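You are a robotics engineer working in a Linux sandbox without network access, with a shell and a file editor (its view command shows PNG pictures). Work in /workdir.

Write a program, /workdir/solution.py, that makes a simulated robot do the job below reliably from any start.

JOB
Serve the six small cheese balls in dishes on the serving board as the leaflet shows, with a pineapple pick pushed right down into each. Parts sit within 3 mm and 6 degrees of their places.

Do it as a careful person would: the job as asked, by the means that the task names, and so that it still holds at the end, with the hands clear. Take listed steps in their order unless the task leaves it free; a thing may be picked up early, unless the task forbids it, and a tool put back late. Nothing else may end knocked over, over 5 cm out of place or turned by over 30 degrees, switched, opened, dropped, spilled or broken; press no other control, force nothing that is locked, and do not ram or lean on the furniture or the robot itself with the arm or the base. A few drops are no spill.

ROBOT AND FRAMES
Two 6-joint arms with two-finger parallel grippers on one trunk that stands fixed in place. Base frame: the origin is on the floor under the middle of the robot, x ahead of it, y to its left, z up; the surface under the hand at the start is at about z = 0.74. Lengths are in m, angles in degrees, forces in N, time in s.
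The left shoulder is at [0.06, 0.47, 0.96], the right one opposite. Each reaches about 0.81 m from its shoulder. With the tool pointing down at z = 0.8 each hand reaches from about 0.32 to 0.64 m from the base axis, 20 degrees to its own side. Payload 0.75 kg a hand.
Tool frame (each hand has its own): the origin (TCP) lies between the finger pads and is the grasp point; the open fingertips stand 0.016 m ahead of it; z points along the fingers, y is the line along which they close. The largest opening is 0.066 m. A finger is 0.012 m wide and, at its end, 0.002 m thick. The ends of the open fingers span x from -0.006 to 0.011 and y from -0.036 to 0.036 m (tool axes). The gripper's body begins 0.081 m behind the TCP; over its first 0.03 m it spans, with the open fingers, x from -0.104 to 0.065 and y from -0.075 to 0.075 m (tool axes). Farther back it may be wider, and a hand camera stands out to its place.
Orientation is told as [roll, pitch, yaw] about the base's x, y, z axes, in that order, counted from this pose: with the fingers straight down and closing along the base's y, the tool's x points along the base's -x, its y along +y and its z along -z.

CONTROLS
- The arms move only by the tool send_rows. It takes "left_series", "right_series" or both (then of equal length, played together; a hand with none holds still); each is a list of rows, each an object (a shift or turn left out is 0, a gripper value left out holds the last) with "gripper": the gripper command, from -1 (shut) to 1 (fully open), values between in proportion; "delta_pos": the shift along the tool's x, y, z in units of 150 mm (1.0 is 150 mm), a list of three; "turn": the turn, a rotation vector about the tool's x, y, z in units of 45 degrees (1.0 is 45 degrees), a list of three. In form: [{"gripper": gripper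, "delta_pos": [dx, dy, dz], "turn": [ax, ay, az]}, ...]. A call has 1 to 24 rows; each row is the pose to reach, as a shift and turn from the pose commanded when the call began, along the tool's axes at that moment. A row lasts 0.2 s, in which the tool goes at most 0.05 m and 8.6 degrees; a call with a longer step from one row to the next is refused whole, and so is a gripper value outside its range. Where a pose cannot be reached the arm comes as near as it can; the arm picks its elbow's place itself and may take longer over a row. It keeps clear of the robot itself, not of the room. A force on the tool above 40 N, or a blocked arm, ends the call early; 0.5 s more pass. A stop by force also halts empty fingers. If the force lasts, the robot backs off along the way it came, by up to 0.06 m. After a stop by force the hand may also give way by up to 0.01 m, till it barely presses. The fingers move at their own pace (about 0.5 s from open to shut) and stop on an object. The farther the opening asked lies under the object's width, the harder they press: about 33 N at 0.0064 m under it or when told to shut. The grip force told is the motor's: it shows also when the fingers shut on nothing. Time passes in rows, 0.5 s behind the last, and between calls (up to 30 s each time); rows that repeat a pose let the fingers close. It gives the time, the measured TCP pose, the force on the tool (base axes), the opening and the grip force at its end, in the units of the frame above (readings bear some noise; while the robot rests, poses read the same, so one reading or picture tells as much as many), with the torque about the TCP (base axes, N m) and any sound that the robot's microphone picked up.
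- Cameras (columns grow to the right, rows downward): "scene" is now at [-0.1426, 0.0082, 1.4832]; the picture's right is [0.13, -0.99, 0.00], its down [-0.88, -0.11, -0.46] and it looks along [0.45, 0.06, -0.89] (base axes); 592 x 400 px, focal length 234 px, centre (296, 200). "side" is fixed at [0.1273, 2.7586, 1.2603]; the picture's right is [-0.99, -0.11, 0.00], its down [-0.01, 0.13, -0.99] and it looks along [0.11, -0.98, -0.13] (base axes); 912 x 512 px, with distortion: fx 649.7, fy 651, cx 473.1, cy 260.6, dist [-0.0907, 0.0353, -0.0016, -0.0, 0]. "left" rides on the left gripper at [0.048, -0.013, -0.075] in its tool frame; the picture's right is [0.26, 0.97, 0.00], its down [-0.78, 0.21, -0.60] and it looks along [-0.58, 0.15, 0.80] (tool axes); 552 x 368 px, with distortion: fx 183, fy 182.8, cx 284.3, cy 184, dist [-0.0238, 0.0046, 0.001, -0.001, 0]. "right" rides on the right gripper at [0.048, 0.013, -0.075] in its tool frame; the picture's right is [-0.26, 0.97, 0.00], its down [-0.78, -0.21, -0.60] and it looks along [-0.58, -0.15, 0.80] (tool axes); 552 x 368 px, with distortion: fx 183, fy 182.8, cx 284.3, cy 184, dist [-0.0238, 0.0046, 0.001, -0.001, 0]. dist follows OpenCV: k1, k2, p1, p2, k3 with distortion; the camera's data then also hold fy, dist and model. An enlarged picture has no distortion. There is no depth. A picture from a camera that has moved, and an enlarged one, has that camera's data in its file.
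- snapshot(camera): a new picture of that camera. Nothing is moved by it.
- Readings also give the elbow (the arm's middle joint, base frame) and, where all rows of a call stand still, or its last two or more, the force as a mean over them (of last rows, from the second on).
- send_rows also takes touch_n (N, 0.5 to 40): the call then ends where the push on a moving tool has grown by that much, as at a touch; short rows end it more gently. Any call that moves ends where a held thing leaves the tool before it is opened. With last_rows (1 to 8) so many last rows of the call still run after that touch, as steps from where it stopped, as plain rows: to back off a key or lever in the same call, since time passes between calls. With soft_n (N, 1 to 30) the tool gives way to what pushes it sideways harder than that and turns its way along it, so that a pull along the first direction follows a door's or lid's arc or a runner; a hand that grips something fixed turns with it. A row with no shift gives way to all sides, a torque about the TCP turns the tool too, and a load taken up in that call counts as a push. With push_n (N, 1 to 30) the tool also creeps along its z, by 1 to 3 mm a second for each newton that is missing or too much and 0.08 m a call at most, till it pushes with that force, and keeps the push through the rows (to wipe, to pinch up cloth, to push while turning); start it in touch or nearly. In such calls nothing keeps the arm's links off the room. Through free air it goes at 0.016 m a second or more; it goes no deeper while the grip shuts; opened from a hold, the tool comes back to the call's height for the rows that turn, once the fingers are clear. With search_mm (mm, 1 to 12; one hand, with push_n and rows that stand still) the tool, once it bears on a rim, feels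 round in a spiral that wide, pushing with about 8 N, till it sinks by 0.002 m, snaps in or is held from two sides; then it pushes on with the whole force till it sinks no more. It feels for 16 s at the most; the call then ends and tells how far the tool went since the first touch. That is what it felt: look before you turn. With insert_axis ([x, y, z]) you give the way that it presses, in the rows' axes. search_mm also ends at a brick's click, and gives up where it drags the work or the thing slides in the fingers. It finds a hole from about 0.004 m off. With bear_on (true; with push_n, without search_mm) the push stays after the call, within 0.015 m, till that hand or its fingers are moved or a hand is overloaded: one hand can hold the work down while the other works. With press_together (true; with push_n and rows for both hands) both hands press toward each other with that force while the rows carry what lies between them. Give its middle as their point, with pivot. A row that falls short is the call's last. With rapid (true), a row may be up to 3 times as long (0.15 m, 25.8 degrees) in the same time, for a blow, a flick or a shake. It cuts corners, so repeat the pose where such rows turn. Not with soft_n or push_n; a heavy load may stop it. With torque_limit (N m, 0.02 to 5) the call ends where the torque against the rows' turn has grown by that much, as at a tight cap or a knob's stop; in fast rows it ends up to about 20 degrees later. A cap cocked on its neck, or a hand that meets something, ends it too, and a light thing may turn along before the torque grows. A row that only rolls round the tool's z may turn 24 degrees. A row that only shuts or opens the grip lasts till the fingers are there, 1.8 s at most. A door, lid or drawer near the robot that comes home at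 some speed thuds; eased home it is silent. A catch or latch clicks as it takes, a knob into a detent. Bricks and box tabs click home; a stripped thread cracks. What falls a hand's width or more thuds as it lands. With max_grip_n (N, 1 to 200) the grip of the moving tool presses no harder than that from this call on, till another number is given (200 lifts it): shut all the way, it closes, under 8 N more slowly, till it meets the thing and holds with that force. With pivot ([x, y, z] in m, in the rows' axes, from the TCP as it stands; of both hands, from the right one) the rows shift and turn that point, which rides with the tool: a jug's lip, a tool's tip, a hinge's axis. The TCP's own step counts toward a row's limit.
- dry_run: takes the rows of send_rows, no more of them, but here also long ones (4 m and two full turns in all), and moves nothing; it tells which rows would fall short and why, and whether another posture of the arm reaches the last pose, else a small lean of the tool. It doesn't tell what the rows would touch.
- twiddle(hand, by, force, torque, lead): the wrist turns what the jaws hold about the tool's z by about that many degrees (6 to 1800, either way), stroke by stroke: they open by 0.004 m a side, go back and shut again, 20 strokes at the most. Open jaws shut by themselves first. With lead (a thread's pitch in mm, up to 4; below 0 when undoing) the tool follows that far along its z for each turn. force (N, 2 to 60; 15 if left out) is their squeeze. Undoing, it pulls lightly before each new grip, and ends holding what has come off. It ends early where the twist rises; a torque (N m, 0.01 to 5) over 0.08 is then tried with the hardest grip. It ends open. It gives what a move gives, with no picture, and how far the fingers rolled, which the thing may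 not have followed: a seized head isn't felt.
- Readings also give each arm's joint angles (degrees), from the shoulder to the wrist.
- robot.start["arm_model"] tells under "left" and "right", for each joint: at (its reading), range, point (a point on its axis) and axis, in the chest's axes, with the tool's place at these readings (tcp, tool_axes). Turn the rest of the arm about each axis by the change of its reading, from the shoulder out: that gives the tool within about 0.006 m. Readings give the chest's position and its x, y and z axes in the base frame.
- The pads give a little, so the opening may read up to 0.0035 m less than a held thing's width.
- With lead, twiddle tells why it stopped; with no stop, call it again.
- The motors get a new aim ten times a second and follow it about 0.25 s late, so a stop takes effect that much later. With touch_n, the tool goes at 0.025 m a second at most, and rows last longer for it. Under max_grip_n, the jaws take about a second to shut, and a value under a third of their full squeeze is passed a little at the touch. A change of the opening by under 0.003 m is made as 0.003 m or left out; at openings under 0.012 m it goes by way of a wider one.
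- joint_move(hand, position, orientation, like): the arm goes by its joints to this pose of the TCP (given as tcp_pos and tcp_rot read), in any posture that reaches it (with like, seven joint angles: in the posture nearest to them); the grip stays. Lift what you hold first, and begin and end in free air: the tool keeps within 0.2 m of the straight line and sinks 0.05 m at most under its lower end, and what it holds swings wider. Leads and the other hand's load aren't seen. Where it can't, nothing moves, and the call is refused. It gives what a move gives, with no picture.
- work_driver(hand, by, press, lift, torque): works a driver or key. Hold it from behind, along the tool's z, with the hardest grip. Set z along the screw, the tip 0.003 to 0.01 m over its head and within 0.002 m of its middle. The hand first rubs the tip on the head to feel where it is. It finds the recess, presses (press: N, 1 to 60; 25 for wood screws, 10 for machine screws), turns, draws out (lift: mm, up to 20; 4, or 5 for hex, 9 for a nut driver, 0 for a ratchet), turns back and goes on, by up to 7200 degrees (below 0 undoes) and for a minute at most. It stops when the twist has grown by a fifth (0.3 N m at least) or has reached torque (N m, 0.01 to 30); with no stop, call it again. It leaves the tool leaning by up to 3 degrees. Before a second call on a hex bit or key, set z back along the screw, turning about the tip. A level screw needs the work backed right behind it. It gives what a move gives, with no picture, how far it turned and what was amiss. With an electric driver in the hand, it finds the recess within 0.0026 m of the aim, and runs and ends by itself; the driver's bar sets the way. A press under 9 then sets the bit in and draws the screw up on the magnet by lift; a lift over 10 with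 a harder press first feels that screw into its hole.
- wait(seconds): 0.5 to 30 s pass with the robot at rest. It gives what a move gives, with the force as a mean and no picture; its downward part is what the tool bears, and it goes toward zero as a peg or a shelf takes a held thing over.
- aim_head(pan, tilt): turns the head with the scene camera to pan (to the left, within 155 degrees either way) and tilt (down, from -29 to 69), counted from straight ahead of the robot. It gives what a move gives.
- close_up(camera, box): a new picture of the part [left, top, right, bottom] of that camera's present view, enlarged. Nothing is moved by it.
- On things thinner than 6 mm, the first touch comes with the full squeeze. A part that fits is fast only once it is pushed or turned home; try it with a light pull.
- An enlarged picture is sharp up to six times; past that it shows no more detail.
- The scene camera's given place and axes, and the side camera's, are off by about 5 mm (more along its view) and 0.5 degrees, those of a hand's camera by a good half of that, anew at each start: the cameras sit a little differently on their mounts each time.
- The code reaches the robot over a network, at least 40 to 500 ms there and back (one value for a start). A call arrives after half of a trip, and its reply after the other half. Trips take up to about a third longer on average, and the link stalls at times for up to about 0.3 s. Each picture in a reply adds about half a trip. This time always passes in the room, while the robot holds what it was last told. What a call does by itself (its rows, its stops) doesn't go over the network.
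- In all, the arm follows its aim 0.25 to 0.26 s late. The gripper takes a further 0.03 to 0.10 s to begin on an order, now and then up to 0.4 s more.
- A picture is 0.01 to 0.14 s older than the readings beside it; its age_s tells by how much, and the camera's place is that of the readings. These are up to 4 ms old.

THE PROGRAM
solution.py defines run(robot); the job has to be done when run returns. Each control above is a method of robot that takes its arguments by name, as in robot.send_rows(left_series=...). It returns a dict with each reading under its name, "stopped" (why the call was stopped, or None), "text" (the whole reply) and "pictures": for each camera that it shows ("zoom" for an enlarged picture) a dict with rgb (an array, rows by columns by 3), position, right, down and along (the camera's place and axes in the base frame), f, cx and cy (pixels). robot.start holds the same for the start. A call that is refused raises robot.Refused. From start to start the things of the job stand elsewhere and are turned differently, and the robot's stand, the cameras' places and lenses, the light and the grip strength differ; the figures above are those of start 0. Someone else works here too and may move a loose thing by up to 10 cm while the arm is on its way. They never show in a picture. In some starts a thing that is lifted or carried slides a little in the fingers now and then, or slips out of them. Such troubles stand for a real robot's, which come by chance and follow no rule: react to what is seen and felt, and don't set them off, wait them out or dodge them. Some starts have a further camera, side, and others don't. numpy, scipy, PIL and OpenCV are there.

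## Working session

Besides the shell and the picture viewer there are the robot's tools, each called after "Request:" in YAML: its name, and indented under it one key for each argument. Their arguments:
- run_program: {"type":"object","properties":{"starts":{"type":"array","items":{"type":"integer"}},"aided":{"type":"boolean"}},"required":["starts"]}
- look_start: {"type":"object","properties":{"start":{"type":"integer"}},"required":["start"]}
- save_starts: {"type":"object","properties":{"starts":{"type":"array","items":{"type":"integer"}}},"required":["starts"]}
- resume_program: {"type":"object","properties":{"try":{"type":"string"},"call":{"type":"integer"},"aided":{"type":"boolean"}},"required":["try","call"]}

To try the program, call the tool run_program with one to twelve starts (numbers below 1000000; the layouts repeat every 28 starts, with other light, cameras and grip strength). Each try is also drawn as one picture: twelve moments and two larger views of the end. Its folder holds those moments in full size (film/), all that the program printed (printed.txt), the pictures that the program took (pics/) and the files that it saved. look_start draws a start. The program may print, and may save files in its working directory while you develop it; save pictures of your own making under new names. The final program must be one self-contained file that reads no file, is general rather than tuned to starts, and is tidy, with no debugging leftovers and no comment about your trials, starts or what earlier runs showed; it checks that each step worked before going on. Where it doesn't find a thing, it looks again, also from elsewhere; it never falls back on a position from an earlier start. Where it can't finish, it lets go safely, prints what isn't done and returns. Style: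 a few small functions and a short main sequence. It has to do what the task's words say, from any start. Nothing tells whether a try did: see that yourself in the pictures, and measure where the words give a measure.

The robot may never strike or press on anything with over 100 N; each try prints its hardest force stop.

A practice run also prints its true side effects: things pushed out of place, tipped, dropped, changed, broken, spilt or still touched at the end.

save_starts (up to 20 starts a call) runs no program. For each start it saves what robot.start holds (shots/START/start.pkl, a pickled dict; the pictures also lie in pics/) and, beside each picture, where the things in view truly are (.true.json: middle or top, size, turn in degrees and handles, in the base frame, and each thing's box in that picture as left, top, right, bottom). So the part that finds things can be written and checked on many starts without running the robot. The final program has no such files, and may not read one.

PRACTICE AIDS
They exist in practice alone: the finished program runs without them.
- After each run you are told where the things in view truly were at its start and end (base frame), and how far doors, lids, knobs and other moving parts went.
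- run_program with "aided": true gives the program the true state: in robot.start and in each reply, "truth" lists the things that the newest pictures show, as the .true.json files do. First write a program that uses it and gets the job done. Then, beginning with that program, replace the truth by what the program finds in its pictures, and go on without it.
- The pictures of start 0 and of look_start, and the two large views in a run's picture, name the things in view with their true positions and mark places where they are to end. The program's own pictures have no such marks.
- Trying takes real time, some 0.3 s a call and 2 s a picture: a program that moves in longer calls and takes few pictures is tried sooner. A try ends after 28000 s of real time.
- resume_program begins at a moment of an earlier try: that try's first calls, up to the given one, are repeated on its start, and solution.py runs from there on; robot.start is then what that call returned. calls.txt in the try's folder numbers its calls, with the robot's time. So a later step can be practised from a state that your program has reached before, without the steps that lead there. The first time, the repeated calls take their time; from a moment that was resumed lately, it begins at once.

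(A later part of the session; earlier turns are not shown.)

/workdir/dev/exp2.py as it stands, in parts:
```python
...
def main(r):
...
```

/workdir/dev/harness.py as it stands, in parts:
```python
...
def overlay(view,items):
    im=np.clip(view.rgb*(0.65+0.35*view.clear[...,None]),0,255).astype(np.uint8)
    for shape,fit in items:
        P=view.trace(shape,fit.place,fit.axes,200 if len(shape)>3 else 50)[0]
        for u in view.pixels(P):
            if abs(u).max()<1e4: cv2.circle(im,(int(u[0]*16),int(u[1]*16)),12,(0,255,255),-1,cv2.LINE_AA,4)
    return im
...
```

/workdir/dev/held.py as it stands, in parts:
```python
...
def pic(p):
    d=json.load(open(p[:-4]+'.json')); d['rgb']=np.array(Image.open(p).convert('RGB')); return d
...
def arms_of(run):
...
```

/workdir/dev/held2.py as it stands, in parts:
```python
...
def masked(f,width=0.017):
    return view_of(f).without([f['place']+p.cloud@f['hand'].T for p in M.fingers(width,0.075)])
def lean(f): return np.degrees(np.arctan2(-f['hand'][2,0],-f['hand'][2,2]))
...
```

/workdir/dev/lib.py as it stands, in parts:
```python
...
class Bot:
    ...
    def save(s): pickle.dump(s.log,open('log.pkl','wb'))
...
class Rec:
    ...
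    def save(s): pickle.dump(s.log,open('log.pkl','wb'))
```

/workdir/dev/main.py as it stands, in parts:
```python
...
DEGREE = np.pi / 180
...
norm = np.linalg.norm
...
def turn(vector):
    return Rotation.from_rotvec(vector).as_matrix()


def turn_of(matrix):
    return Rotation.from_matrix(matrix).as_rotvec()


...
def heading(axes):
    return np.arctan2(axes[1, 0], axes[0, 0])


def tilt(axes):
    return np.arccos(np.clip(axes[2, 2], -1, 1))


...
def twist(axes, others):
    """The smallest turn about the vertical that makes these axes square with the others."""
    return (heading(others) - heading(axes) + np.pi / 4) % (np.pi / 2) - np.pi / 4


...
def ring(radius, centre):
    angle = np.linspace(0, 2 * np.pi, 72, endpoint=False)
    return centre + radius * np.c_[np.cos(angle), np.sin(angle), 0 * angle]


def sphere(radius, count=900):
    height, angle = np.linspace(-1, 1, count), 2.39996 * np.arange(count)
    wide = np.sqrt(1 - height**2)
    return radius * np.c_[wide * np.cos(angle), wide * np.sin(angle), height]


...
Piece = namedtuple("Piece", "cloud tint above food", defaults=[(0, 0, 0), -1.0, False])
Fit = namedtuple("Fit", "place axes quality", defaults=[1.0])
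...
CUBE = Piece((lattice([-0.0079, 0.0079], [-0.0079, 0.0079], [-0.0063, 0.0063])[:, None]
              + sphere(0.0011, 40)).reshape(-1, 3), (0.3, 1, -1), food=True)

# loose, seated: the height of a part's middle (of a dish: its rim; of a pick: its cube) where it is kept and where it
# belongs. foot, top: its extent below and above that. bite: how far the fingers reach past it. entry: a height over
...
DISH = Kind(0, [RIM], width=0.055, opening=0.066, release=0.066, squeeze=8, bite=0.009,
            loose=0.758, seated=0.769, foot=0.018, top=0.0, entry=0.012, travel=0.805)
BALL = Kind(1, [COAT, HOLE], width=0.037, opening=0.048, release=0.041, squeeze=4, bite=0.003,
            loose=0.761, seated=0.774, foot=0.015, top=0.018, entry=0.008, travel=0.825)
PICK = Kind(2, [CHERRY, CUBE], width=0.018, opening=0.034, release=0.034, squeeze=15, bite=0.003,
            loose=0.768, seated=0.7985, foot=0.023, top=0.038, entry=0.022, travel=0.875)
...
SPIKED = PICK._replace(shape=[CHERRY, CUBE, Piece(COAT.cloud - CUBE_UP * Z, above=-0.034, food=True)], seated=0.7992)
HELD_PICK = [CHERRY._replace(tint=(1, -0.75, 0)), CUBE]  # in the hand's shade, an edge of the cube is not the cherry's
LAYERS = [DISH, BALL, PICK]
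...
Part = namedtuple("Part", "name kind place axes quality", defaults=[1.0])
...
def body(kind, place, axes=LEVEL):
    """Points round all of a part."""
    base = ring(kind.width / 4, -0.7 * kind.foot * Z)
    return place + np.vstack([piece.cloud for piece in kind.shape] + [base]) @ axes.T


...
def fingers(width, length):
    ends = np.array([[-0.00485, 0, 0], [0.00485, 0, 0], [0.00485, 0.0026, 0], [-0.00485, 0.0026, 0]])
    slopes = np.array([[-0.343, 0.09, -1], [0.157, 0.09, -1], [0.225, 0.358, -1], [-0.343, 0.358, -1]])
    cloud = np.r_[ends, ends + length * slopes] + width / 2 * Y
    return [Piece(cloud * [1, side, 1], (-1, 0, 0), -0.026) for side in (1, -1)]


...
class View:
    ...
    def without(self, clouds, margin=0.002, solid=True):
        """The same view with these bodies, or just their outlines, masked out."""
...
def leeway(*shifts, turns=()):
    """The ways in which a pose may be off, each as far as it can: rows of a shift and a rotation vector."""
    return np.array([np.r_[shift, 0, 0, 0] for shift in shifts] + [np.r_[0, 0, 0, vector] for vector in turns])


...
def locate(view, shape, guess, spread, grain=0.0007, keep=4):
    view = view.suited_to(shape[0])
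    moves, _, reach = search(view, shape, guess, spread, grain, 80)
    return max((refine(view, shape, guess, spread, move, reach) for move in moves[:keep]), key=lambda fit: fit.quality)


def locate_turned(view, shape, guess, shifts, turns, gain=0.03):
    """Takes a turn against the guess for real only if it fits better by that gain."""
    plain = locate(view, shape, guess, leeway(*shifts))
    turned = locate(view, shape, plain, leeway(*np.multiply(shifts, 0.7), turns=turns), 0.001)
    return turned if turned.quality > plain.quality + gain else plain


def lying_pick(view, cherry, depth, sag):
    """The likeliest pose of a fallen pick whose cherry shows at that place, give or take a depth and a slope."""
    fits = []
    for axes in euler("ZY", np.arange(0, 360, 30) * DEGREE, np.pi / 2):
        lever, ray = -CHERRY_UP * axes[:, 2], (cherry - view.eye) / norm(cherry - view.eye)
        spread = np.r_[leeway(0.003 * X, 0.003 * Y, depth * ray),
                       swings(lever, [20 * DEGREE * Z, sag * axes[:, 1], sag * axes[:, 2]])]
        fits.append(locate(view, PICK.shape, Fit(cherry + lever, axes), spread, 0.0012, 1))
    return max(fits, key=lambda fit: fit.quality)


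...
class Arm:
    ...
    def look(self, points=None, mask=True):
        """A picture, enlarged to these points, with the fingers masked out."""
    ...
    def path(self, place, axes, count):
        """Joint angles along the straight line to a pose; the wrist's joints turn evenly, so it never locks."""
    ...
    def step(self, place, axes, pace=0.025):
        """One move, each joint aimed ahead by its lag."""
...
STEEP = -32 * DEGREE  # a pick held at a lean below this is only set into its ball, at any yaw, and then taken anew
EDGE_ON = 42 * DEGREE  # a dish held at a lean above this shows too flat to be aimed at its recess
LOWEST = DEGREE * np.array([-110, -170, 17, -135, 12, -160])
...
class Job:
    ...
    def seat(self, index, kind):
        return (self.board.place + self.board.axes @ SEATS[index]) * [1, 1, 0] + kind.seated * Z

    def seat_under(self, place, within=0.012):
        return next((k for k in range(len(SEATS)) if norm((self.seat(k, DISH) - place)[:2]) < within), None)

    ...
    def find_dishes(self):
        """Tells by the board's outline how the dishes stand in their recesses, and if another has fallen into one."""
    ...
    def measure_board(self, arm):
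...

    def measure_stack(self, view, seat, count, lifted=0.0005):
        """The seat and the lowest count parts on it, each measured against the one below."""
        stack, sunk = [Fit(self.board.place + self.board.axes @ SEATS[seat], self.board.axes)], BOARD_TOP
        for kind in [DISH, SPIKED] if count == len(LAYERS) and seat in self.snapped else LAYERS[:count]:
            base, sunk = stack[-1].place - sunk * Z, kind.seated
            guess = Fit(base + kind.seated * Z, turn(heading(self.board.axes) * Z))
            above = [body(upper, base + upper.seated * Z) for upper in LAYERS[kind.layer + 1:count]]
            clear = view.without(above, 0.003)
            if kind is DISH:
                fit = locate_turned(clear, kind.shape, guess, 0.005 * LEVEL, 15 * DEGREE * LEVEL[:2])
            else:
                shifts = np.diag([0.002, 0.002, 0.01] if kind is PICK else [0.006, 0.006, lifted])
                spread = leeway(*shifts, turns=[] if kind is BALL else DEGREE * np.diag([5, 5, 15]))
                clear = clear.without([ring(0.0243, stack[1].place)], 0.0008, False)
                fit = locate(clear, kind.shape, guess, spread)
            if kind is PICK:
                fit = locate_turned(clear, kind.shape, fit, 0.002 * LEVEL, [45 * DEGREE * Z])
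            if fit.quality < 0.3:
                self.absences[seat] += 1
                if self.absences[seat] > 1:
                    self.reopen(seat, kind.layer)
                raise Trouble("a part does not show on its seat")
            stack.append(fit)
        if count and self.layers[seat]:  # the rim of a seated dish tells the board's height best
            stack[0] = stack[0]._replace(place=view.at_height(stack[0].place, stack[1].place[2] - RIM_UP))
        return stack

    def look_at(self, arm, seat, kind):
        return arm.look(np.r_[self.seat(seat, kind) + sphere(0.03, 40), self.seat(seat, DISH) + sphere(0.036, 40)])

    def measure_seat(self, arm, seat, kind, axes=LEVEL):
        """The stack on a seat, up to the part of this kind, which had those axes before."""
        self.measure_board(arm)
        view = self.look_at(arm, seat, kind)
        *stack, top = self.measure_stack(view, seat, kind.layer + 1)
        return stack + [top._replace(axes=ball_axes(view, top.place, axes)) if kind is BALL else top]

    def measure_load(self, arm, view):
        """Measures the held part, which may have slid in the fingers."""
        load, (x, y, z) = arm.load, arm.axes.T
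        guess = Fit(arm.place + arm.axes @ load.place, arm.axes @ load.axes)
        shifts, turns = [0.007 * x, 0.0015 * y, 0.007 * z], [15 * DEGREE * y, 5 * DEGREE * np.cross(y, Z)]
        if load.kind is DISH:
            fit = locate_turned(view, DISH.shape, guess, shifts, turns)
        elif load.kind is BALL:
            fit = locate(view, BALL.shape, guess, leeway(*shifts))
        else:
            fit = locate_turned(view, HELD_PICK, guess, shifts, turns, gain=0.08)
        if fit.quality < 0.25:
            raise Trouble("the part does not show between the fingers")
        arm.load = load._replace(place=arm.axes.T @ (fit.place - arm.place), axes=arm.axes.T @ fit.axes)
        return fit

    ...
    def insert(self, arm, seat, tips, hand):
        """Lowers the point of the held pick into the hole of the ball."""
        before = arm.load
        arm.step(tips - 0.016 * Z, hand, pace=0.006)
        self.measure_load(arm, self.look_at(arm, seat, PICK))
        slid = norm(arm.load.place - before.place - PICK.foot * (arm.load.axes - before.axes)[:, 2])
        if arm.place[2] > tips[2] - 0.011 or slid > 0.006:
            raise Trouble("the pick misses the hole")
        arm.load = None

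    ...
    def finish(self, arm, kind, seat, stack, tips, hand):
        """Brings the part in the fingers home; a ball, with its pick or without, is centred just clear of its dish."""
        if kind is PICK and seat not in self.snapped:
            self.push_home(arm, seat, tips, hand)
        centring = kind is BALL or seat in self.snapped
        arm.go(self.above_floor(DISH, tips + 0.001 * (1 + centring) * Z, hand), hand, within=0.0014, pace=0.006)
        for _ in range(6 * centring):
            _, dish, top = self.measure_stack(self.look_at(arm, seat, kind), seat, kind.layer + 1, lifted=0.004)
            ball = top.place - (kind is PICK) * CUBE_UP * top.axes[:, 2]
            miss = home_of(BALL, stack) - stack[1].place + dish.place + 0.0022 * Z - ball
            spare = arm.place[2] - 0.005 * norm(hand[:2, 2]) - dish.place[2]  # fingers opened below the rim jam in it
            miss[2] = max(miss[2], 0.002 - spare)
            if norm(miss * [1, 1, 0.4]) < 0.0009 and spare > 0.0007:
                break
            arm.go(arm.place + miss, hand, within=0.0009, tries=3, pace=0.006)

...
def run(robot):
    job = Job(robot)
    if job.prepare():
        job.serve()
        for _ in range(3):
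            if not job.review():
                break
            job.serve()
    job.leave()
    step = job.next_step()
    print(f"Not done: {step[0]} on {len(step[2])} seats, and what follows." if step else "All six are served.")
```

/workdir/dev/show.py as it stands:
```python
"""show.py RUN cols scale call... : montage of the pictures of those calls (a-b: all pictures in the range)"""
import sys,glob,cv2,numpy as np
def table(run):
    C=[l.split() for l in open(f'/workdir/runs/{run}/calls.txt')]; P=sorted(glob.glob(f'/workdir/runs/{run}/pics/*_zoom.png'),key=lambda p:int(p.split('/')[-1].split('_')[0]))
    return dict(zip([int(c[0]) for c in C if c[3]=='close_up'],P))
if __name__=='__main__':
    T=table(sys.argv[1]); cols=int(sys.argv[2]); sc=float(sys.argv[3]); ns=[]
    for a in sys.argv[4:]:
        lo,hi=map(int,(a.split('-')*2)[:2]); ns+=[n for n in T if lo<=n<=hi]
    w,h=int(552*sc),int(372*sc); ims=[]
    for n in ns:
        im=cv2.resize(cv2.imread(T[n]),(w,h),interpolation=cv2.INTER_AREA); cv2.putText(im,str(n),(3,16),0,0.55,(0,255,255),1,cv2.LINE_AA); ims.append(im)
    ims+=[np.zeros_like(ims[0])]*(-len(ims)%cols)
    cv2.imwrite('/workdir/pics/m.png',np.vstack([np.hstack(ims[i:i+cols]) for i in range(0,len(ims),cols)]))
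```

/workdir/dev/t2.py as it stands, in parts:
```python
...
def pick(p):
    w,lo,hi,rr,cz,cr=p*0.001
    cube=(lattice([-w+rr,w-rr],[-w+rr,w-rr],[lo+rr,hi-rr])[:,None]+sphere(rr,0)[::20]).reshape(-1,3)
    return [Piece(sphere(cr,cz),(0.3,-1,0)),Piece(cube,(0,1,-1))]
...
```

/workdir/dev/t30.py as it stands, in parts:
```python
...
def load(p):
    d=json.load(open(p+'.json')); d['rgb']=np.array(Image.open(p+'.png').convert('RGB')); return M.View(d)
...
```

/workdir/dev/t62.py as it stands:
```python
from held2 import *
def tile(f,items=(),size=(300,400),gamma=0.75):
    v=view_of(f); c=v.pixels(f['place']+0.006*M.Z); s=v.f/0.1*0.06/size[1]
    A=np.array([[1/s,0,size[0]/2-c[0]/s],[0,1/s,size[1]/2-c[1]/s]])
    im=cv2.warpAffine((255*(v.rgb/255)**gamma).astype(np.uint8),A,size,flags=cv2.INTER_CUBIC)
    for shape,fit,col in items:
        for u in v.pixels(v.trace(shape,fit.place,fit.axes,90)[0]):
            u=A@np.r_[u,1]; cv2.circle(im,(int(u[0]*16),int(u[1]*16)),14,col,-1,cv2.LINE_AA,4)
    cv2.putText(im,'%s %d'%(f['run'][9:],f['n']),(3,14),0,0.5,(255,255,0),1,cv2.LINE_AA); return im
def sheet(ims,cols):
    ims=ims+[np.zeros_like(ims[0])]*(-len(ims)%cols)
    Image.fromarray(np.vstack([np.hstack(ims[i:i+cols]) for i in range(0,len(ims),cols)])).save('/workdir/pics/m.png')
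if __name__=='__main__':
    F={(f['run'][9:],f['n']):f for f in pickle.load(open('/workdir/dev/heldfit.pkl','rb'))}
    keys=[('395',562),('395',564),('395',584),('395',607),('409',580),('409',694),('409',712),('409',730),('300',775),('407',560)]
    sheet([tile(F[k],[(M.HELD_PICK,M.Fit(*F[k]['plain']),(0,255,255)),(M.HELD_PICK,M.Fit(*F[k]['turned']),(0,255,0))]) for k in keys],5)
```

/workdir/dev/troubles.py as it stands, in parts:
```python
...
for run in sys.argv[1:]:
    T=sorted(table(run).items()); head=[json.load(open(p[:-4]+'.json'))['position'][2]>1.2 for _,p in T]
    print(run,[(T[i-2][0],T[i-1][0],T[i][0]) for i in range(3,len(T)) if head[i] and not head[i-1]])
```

```bash
cd /workdir/dev && cat > t69.py <<'EOF'
from held import *
np.set_printoptions(precision=1,suppress=True,linewidth=200); D=M.DEGREE
for run,nb,ns,xy in(('032_start400',488,(490,496,500),(.433,.145)),('032_start400',513,(519,522,541,543),(.433,.145)),('032_start398',288,(289,299),(.529,.009))):
    job,r=arms_of(run); idx=[k for k,_ in r.T]; job.layers=[1]*6; seat=job.seat_under(np.r_[xy,0])
    i=min(range(len(idx)),key=lambda i:abs(idx[i]-nb)+19*(pic(r.T[i][1])['f']>200) if abs(idx[i]-nb)<9 else 99)
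    for arm in job.arms:
        arm.width=0.036; r.i=i
        try: job.measure_board(arm); break
        except M.Trouble: print(arm.side,'no',idx[i],job.board.place*1e3,arm.place*1e3)
    for n in ns:
        r.i=idx.index(n); v=arm.look(); g=M.Fit(job.seat(seat,M.DISH)+(job.board.place[2]-M.BOARD_TOP)*M.Z,M.LEVEL)
        c=v.without([M.body(M.BALL,g.place+0.005*M.Z)],0.003); d=v.eye-g.place
        f=M.locate_turned(c,[M.RIM],g,0.005*M.LEVEL,15*D*M.LEVEL[:2])
        print(run,arm.side,n,'lean %.0f elev %.0f q %.2f tilt %.0f'%(np.degrees(np.arctan2(-arm.axes[2,0],-arm.axes[2,2])),np.degrees(np.arcsin(d[2]/M.norm(d))),f.quality,M.tilt(f.axes)/D),(f.place-g.place)*1e3,'hand',(arm.place-g.place)*1e3)
EOF
python3 t69.py 2>&1 | tail -22
```

```text
left no 488 [477.2  77.3 758. ] [434.3 151.  827.7]
right no 488 [477.2  77.3 758. ] [345.9 -32.1 812.2]
032_start400 right 490 lean 20 elev 30 q 0.00 tilt 0 [0. 0. 0.] hand [ -87.5 -184.3   31.7]
032_start400 right 496 lean 22 elev 20 q 0.00 tilt 0 [0. 0. 0.] hand [ -86.2 -187.5   -0.3]
032_start400 right 500 lean 19 elev 22 q 0.00 tilt 0 [0. 0. 0.] hand [ -87.9 -183.7    3.2]
032_start400 left 519 lean 31 elev 33 q 0.71 tilt 0 [ 0.6  0.5 -0.4] hand [-0.2  0.3 -0.6]
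032_start400 left 522 lean 30 elev 35 q 0.80 tilt 0 [-0.4  1.1 -0.4] hand [-2.1  1.4  4.3]
032_start400 left 541 lean 30 elev 33 q 0.76 tilt 0 [-0.9  0.6 -0.5] hand [-1.3  0.2 -0.8]
032_start400 left 543 lean 30 elev 35 q 0.80 tilt 0 [-1.1  0.8 -0.4] hand [-2.6 -0.   4. ]
032_start398 left 289 lean 25 elev 59 q 0.93 tilt 0 [ 0.2  0.1 -1. ] hand [-0.3 -1.9 63.4]
032_start398 left 299 lean 25 elev 39 q 0.76 tilt 3 [-2.6 -3.5  0. ] hand [ 3.1  4.6 -1.4]
```

```bash
cd /workdir/dev && cat > t70.py <<'EOF'
from held import *
import harness as H
np.set_printoptions(precision=1,suppress=True,linewidth=200); D=M.DEGREE; ims=[]
for run,nb,ns,xy in(('032_start400',513,(515,519,522),(.433,.145)),('032_start398',288,(289,299),(.529,.009))):
    job,r=arms_of(run); idx=[k for k,_ in r.T]; job.layers=[1]*6; seat=job.seat_under(np.r_[xy,0]); arm=job.arms[0]
    print([k for k in idx if nb-45<k<nb+12])
    r.i=min(range(len(idx)),key=lambda i:abs(idx[i]-nb)+19*(pic(r.T[i][1])['f']>200) if abs(idx[i]-nb)<9 else 99); arm.width=0.036; job.measure_board(arm)
    print('board z',job.board.place[2]*1e3,'eye',arm.eye*1e3,np.degrees(arm.errors[:9]))
    for n in ns:
        r.i=min(range(len(idx)),key=lambda i:abs(idx[i]-n)); v=arm.look(); x,y,z=arm.axes.T
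        g=M.Fit(arm.place-0.003*z,M.LEVEL) if n!=289 else M.Fit(job.seat(seat,M.BALL),M.LEVEL)
        f=M.locate(v,M.BALL.shape,g,M.leeway(0.01*x,0.003*y,0.01*z))
        try: st=job.measure_stack(v,seat,2,lifted=0.004); s='stack q%.2f %s'%(st[2].quality,(st[2].place-st[1].place)*1e3)
        except M.Trouble as t: s=str(t); st=job.measure_stack(v.without([M.body(M.BALL,f.place)]),seat,1); job.layers=[1]*6
        print(run,idx[r.i-1],'ball in hand',arm.axes.T@(f.place-arm.place)*1e3,'q%.2f'%f.quality,'ball-dish',(f.place-st[1].place)*1e3,'hand-dish',(arm.place-st[1].place)*1e3,s)
        ims.append(H.overlay(v,[(M.BALL.shape,f),([M.RIM],st[1])])[:368,:552])
ims+=[0*ims[0]]*(-len(ims)%3)
Image.fromarray(np.vstack([np.hstack(ims[i:i+3]) for i in(0,3)])).resize((1380,613)).save('/workdir/pics/m.png')
EOF
python3 t70.py 2>&1 | tail -22
```

```text
[478, 479, 488, 490, 496, 500, 505, 506, 507, 508, 511, 513, 519, 522]
board z 758.765232681619 eye [ 42.8 -10.5 -86.9] [-0.1  0.2  0.2  1.5 -2.1  3.8 -0.3  0.5  0.1]
032_start400 513 ball in hand [-7.3 -0.4 -7.3] q0.54 ball-dish [-1.   0.2 44.4] hand-dish [-3.6  1.2 34.4] stack q0.39 [-7.8 -5.3  2.9]
032_start400 519 ball in hand [-7.  -0.5 -7.6] q0.57 ball-dish [ 1.2 -1.1  9.9] hand-dish [-0.9 -0.3 -0.2] stack q0.58 [ 1.3 -1.2  9.8]
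032_start400 522 ball in hand [-6.9 -0.5 -7.7] q0.57 ball-dish [ 0.2 -0.6 14.8] hand-dish [-1.8  0.3  4.7] a part does not show on its seat
[244, 248, 254, 255, 263, 264, 273, 277, 281, 284, 285, 288, 289, 299]
board z 758.6525066540903 eye [ 41.7 -12.5 -89.7] [-0.2 -0.3  0.3  1.2  0.1  0.4 -0.1 -0.1  0. ]
032_start398 289 ball in hand [27.5  1.8 52.4] q0.75 ball-dish [-0.1  1.6  5.3] hand-dish [-0.5 -2.  64.4] stack q0.74 [0.1 1.5 5.1]
032_start398 299 ball in hand [ -6.1  -0.1 -14.1] q0.56 ball-dish [ 5.1  8.  13.9] hand-dish [ 5.7  8.1 -1.4] a part does not show on its seat
```

View /workdir/pics/m.png

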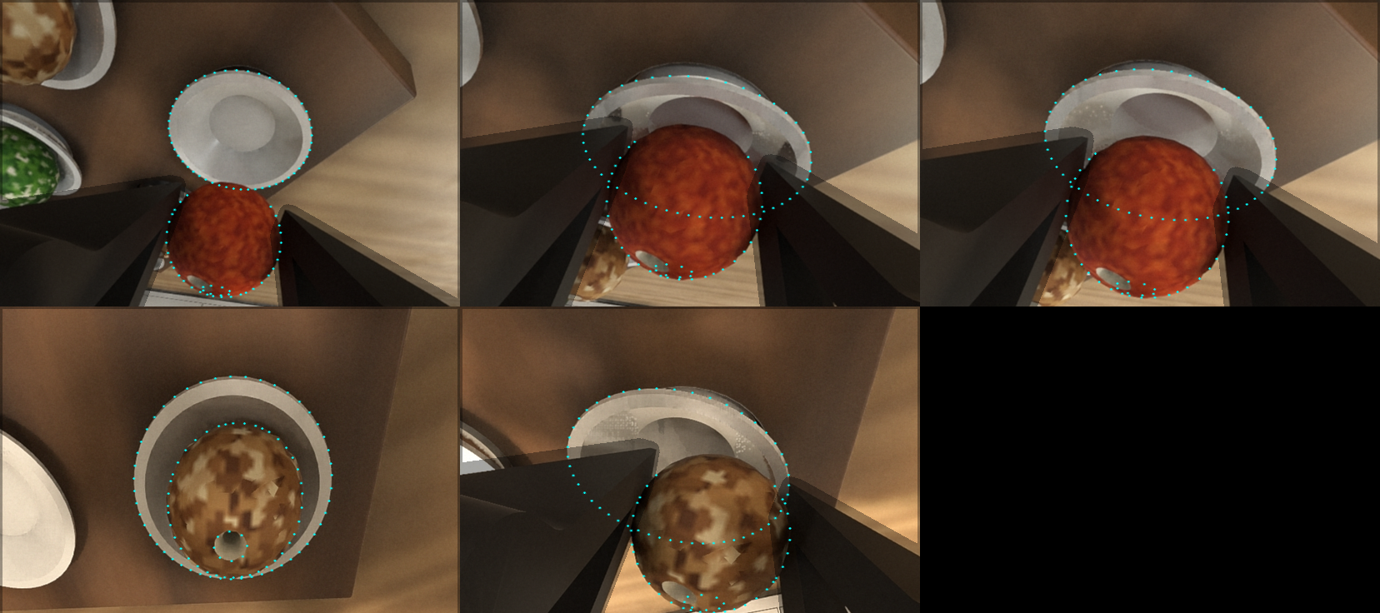

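```bash
cd /workdir/dev && cat > final.py <<'EOF'
"""last close-up of each seat, measured again: offsets of dish and pick in mm, height, tilt and turn of the pick"""
from held import *
import importlib
D=M.DEGREE
def finals(run):
    job,r=arms_of(run); job.layers=[3]*6; job.snapped=set(range(6)); out={}
    P=[json.load(open(p[:-4]+'.json')) for _,p in r.T]
    last_head=max(i for i,d in enumerate(P) if d['position'][2]>1.2); r.i=last_head-1
    try: job.find_dishes()
    except M.Trouble: pass
    board=job.board
    for i in range(len(P)-2,40,-1):
        if len(out)==6: break
        if P[i]['position'][2]<1.2 and P[i]['f']<215 and P[i+1]['f']>300 and r.T[i+1][0]==r.T[i][0]+1:
            best=None
            for arm in job.arms:
                job.board=board; r.i=i; arm.width=0.034; job.layers=[3]*6
                try:
                    job.measure_board(arm); v=arm.look(); q=job.board.quality
                    seat=min(range(6),key=lambda k:M.norm((job.seat(k,M.PICK)-arm.place)[:2]))
                    rec,dish,top=job.measure_stack(v,seat,3)
                    if best is None or q+top.quality>best[0]: best=(q+top.quality,seat,rec,dish,top,job.board.axes)
                except M.Trouble: pass
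            if best and best[1] not in out:
                _,seat,rec,dish,top,ax=best; n=lambda a:1e3*M.norm(a[:2])
                out[seat]=(n(dish.place-rec.place),n(top.place-rec.place),n(top.place-dish.place),1e3*(top.place[2]-dish.place[2]-M.SPIKED.seated+M.DISH.seated),M.tilt(top.axes)/D,abs(M.twist(top.axes,ax))/D)
    A=np.array(list(out.values()))
    print(run,len(A),'seats; worst: dish-recess %.1f pick-recess %.1f pick-dish %.1f high %.1f tilt %.1f turn %.1f'%tuple(A.max(0)),flush=True)
for run in sys.argv[1:]:
    try: finals(os.path.basename(run))
    except Exception as e: print(run,'failed',repr(e))
EOF
(python3 final.py 032_start{393,395,398,400,402,405} > /tmp/f1.txt 2>&1 & python3 final.py 032_start{407,409,414,417,419} > /tmp/f2.txt 2>&1; wait); cat /tmp/f1.txt /tmp/f2.txt | grep -v calibration
```

```text
032_start393 6 seats; worst: dish-recess 1.5 pick-recess 1.9 pick-dish 1.2 high 0.0 tilt 0.8 turn 1.3
032_start395 6 seats; worst: dish-recess 2.2 pick-recess 1.9 pick-dish 1.5 high -0.0 tilt 0.9 turn 2.9
032_start398 6 seats; worst: dish-recess 2.4 pick-recess 2.6 pick-dish 1.6 high 0.0 tilt 0.6 turn 1.2
032_start400 6 seats; worst: dish-recess 1.4 pick-recess 1.8 pick-dish 1.8 high 0.0 tilt 0.8 turn 1.1
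032_start402 failed AssertionError()
032_start405 6 seats; worst: dish-recess 1.6 pick-recess 1.5 pick-dish 1.6 high 0.0 tilt 0.6 turn 1.1
032_start407 6 seats; worst: dish-recess 1.6 pick-recess 1.4 pick-dish 1.5 high 0.0 tilt 0.9 turn 1.0
032_start409 6 seats; worst: dish-recess 1.2 pick-recess 1.9 pick-dish 1.1 high 0.0 tilt 0.8 turn 0.4
032_start414 6 seats; worst: dish-recess 1.9 pick-recess 1.8 pick-dish 1.1 high 0.0 tilt 1.1 turn 0.9
032_start417 6 seats; worst: dish-recess 1.2 pick-recess 2.2 pick-dish 1.1 high 0.0 tilt 0.9 turn 1.7
032_start419 6 seats; worst: dish-recess 1.9 pick-recess 1.6 pick-dish 2.0 high 0.0 tilt 1.1 turn 0.7
```

```bash
cd /workdir && python3 - <<'EOF'
s=open('dev/main.py').read()
def rep(a,b):
    global s
    assert s.count(a)==1,a
    s=s.replace(a,b)
rep('''              + sphere(0.0011, 40)).reshape(-1, 3), (0.3, 1, -1), food=True)
''','''              + sphere(0.0011, 40)).reshape(-1, 3), (0.3, 1, -1), food=True)
POINT = Piece(np.r_[ring(0.0016, -0.007 * Z), ring(0.0016, -0.0215 * Z), ring(0.0006, -0.025 * Z)])  # of a pick
''')
rep('''def lying_pick(view, cherry, depth, sag):''','''def pointed(view, pick, hinge):
    """The pose of a pick, turned about its cube to where its point shows."""
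    view = view.without([pick.place + CUBE.cloud @ pick.axes.T], 0.0004)
    return locate(view, [POINT], pick, leeway(turns=[25 * DEGREE * hinge, 4 * DEGREE * np.cross(hinge, Z)]), 0.0003)


def lying_pick(view, cherry, depth, sag):''')
rep('''EDGE_ON = 42 * DEGREE''','''END_ON = 7 * DEGREE  # a pick held at a lean below this hides its point behind its cube
EDGE_ON = 42 * DEGREE''')
rep('''    def measure_load(self, arm, view):
        """Measures the held part, which may have slid in the fingers."""
''','''    def measure_load(self, arm, view, sure=0.4):
        """Measures the held part, which may have slid; a pick's point tells its tilt if it shows that surely."""
''')
rep('''            fit = locate_turned(view, HELD_PICK, guess, shifts, turns, gain=0.08)
''','''            fit = locate(view, HELD_PICK, guess, leeway(*shifts))
            point = pointed(view, fit, y)
            if arm.lean > END_ON and point.quality > sure:
                fit = fit._replace(axes=point.axes)
            else:
                fit = locate_turned(view, HELD_PICK, guess, shifts, turns, gain=0.08)
''')
rep('''self.measure_load(arm, self.look_at(arm, seat, PICK))''','''self.measure_load(arm, self.look_at(arm, seat, PICK), sure=0.55)''')
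rep('''    def measure_stack(self, view, seat, count, lifted=0.0005):
        """The seat and the lowest count parts on it, each measured against the one below."""
''','''    def measure_stack(self, view, seat, count, lifted=0.0):
        """The seat and the lowest count parts on it, each measured against the one below; the food may be lifted."""
''')
rep('''            guess = Fit(base + kind.seated * Z, turn(heading(self.board.axes) * Z))
            above = [body(upper, base + upper.seated * Z) for upper in LAYERS[kind.layer + 1:count]]
''','''            guess = Fit(base + (kind.seated + lifted * (kind is not DISH)) * Z, turn(heading(self.board.axes) * Z))
            above = [body(upper, base + (upper.seated + lifted) * Z) for upper in LAYERS[kind.layer + 1:count]]
''')
rep('''else [0.006, 0.006, lifted])''','''else [0.006, 0.006, 0.004 if lifted else 0.0005])''')
rep('''            _, dish, top = self.measure_stack(self.look_at(arm, seat, kind), seat, kind.layer + 1, lifted=0.004)
''','''            view = self.look_at(arm, seat, kind)
            _, dish, top = self.measure_stack(view, seat, kind.layer + 1, lifted=max(arm.place[2] - tips[2], 0.001))
''')
rep('''print(f"Not done: {step[0]} on {len(step[2])} seats, and what follows." if step else "All six are served.")''',
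    '''print(f"Not done: the {step[0]} on seats {step[2]}, and the steps after it." if step else "All six are served.")''')
open('dev/main.py','w').write(s)
EOF
awk 'length>120' dev/main.py; cat > dev/t71.py <<'EOF'
from t62 import *
import types
D=M.DEGREE; np.set_printoptions(precision=2,suppress=True,linewidth=200)
F=pickle.load(open('/workdir/dev/heldfit.pkl','rb')); R={'aim':[],'in':[]}; last={}
bad=lambda f:(f['run'][9:]=='300' and f['n']>700) or (f['run'][9:]=='395' and 562<f['n']<620) or (f['run'][9:]=='409' and 694<f['n']<740)
for f in F:
    if f['fq']<0.2: continue
    arm=types.SimpleNamespace(place=f['place'],axes=f['hand'],lean=lean(f)*D); y=f['hand'][:,1]; up=M.turn(M.heading(f['hand']@M.DOWN)*M.Z)
    key=(f['run'],f['side']); before=last[key][1] if key in last and f['n']-last[key][0]<10 else M.Part('pick',M.PICK,-0.003*M.Z,f['hand'].T@up)
    arm.load=before
    try: fit=M.Job.measure_load(None,arm,masked(f),0.4 if f['phase']=='aim' else 0.55)
    except M.Trouble as t: print(f['run'],f['n'],f['phase'],t); continue
    last[key]=(f['n'],arm.load); r=M.turn_of(fit.axes@up.T)/D
    slid=1e3*M.norm(arm.load.place-before.place-M.PICK.foot*(arm.load.axes-before.axes)[:,2])
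    if not bad(f): R[f['phase']].append((r@y,r@np.cross(y,M.Z),slid))
    if bad(f) or f['phase']=='aim' and abs(r@y)>4 or f['phase']=='in' and slid>4.5: print(f['run'],f['n'],f['phase'],'lean %.0f tilt %.0f slid %.1f'%(lean(f),r@y,slid),'BAD'*int(bad(f)))
for k,v in R.items(): print(k,len(v),*np.percentile(v,[0,5,50,95,100],axis=0).T)
EOF
cd dev && time python3 t71.py
```

```text
028_start300 717 aim lean 20 tilt 10 slid 5.7 BAD
028_start300 719 aim lean 33 tilt 1 slid 1.3 BAD
028_start300 722 in lean 33 tilt 1 slid 1.1 BAD
028_start300 744 aim lean 25 tilt 1 slid 0.4 BAD
028_start300 747 in lean 25 tilt 1 slid 0.6 BAD
028_start300 775 aim lean 25 tilt 0 slid 2.4 BAD
028_start300 780 aim lean 13 tilt 12 slid 0.4 BAD
028_start300 802 aim lean 25 tilt 8 slid 4.1 BAD
028_start300 804 aim lean 16 tilt 17 slid 1.3 BAD
028_start300 811 in lean 16 tilt 24 slid 5.6 BAD
028_start300 826 aim lean 25 tilt 13 slid 7.4 BAD
028_start300 829 aim lean 19 tilt 20 slid 2.0 BAD
028_start300 835 in lean 20 tilt 43 slid 10.9 BAD
028_start300 909 aim lean 20 tilt -0 slid 1.9 BAD
028_start300 915 in lean 20 tilt -0 slid 0.1 BAD
032_start395 564 aim lean 25 tilt 6 slid 3.1 BAD
032_start395 567 in lean 26 tilt 5 slid 0.3 BAD
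032_start395 582 aim lean 30 tilt 7 slid 3.2 BAD
032_start395 584 aim lean 25 tilt 9 slid 1.8 BAD
032_start395 605 aim lean 30 tilt 19 slid 5.7 BAD
032_start395 607 aim lean 25 tilt 28 slid 3.3 BAD
032_start395 614 in lean 25 tilt 27 slid 2.5 BAD
032_start409 696 aim lean 10 tilt 9 slid 1.1 BAD
032_start409 699 in lean 11 tilt 13 slid 2.6 BAD
032_start409 712 aim lean 20 tilt 4 slid 1.3 BAD
032_start409 714 aim lean 10 tilt 14 slid 1.6 BAD
032_start409 717 in lean 12 tilt 21 slid 4.9 BAD
032_start409 730 aim lean 20 tilt 12 slid 3.8 BAD
032_start409 734 in lean 20 tilt 12 slid 0.6 BAD
aim 206 [-2.51 -1.28  0.22  1.87  2.83] [-2.2  -1.38  0.    0.91  1.34] [0.26 0.78 2.17 4.33 9.14]
in 199 [-3.02 -1.48  0.4   2.02  3.06] [-2.12 -1.43 -0.    0.94  1.3 ] [0.03 0.12 0.56 2.47 3.92]
real	1m10.170s
user	1m5.950s
sys	0m4.268s
```

```bash
cd /workdir; ls; diff solution.py dev/main.py; wc -l solution.py dev/main.py
```

```text
__pycache__
dev
pics
runs
shots
solution.py
start0
103a104
> POINT = Piece(np.r_[ring(0.0016, -0.007 * Z), ring(0.0016, -0.0215 * Z), ring(0.0006, -0.025 * Z)])  # of a pick
337a339,344
> def pointed(view, pick, hinge):
>     """The pose of a pick, turned about its cube to where its point shows."""
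>     view = view.without([pick.place + CUBE.cloud @ pick.axes.T], 0.0004)
>     return locate(view, [POINT], pick, leeway(turns=[25 * DEGREE * hinge, 4 * DEGREE * np.cross(hinge, Z)]), 0.0003)
> 
> 
670a678
> END_ON = 7 * DEGREE  # a pick held at a lean below this hides its point behind its cube
1011,1012c1019,1020
<     def measure_stack(self, view, seat, count, lifted=0.0005):
<         """The seat and the lowest count parts on it, each measured against the one below."""
---
>     def measure_stack(self, view, seat, count, lifted=0.0):
>         """The seat and the lowest count parts on it, each measured against the one below; the food may be lifted."""
1016,1017c1024,1025
<             guess = Fit(base + kind.seated * Z, turn(heading(self.board.axes) * Z))
<             above = [body(upper, base + upper.seated * Z) for upper in LAYERS[kind.layer + 1:count]]
---
>             guess = Fit(base + (kind.seated + lifted * (kind is not DISH)) * Z, turn(heading(self.board.axes) * Z))
>             above = [body(upper, base + (upper.seated + lifted) * Z) for upper in LAYERS[kind.layer + 1:count]]
1022c1030
<                 shifts = np.diag([0.002, 0.002, 0.01] if kind is PICK else [0.006, 0.006, lifted])
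---
>                 shifts = np.diag([0.002, 0.002, 0.01] if kind is PICK else [0.006, 0.006, 0.004 if lifted else 0.0005])
1048,1049c1056,1057
<     def measure_load(self, arm, view):
<         """Measures the held part, which may have slid in the fingers."""
---
>     def measure_load(self, arm, view, sure=0.4):
>         """Measures the held part, which may have slid; a pick's point tells its tilt if it shows that surely."""
1058c1066,1071
<             fit = locate_turned(view, HELD_PICK, guess, shifts, turns, gain=0.08)
---
>             fit = locate(view, HELD_PICK, guess, leeway(*shifts))
>             point = pointed(view, fit, y)
>             if arm.lean > END_ON and point.quality > sure:
>                 fit = fit._replace(axes=point.axes)
>             else:
>                 fit = locate_turned(view, HELD_PICK, guess, shifts, turns, gain=0.08)
1188c1201
<         self.measure_load(arm, self.look_at(arm, seat, PICK))
---
>         self.measure_load(arm, self.look_at(arm, seat, PICK), sure=0.55)
1229c1242,1243
<             _, dish, top = self.measure_stack(self.look_at(arm, seat, kind), seat, kind.layer + 1, lifted=0.004)
---
>             view = self.look_at(arm, seat, kind)
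>             _, dish, top = self.measure_stack(view, seat, kind.layer + 1, lifted=max(arm.place[2] - tips[2], 0.001))
1388c1402
<     print(f"Not done: {step[0]} on {len(step[2])} seats, and what follows." if step else "All six are served.")
---
>     print(f"Not done: the {step[0]} on seats {step[2]}, and the steps after it." if step else "All six are served.")
  1388 solution.py
  1402 dev/main.py
  2790 total
```

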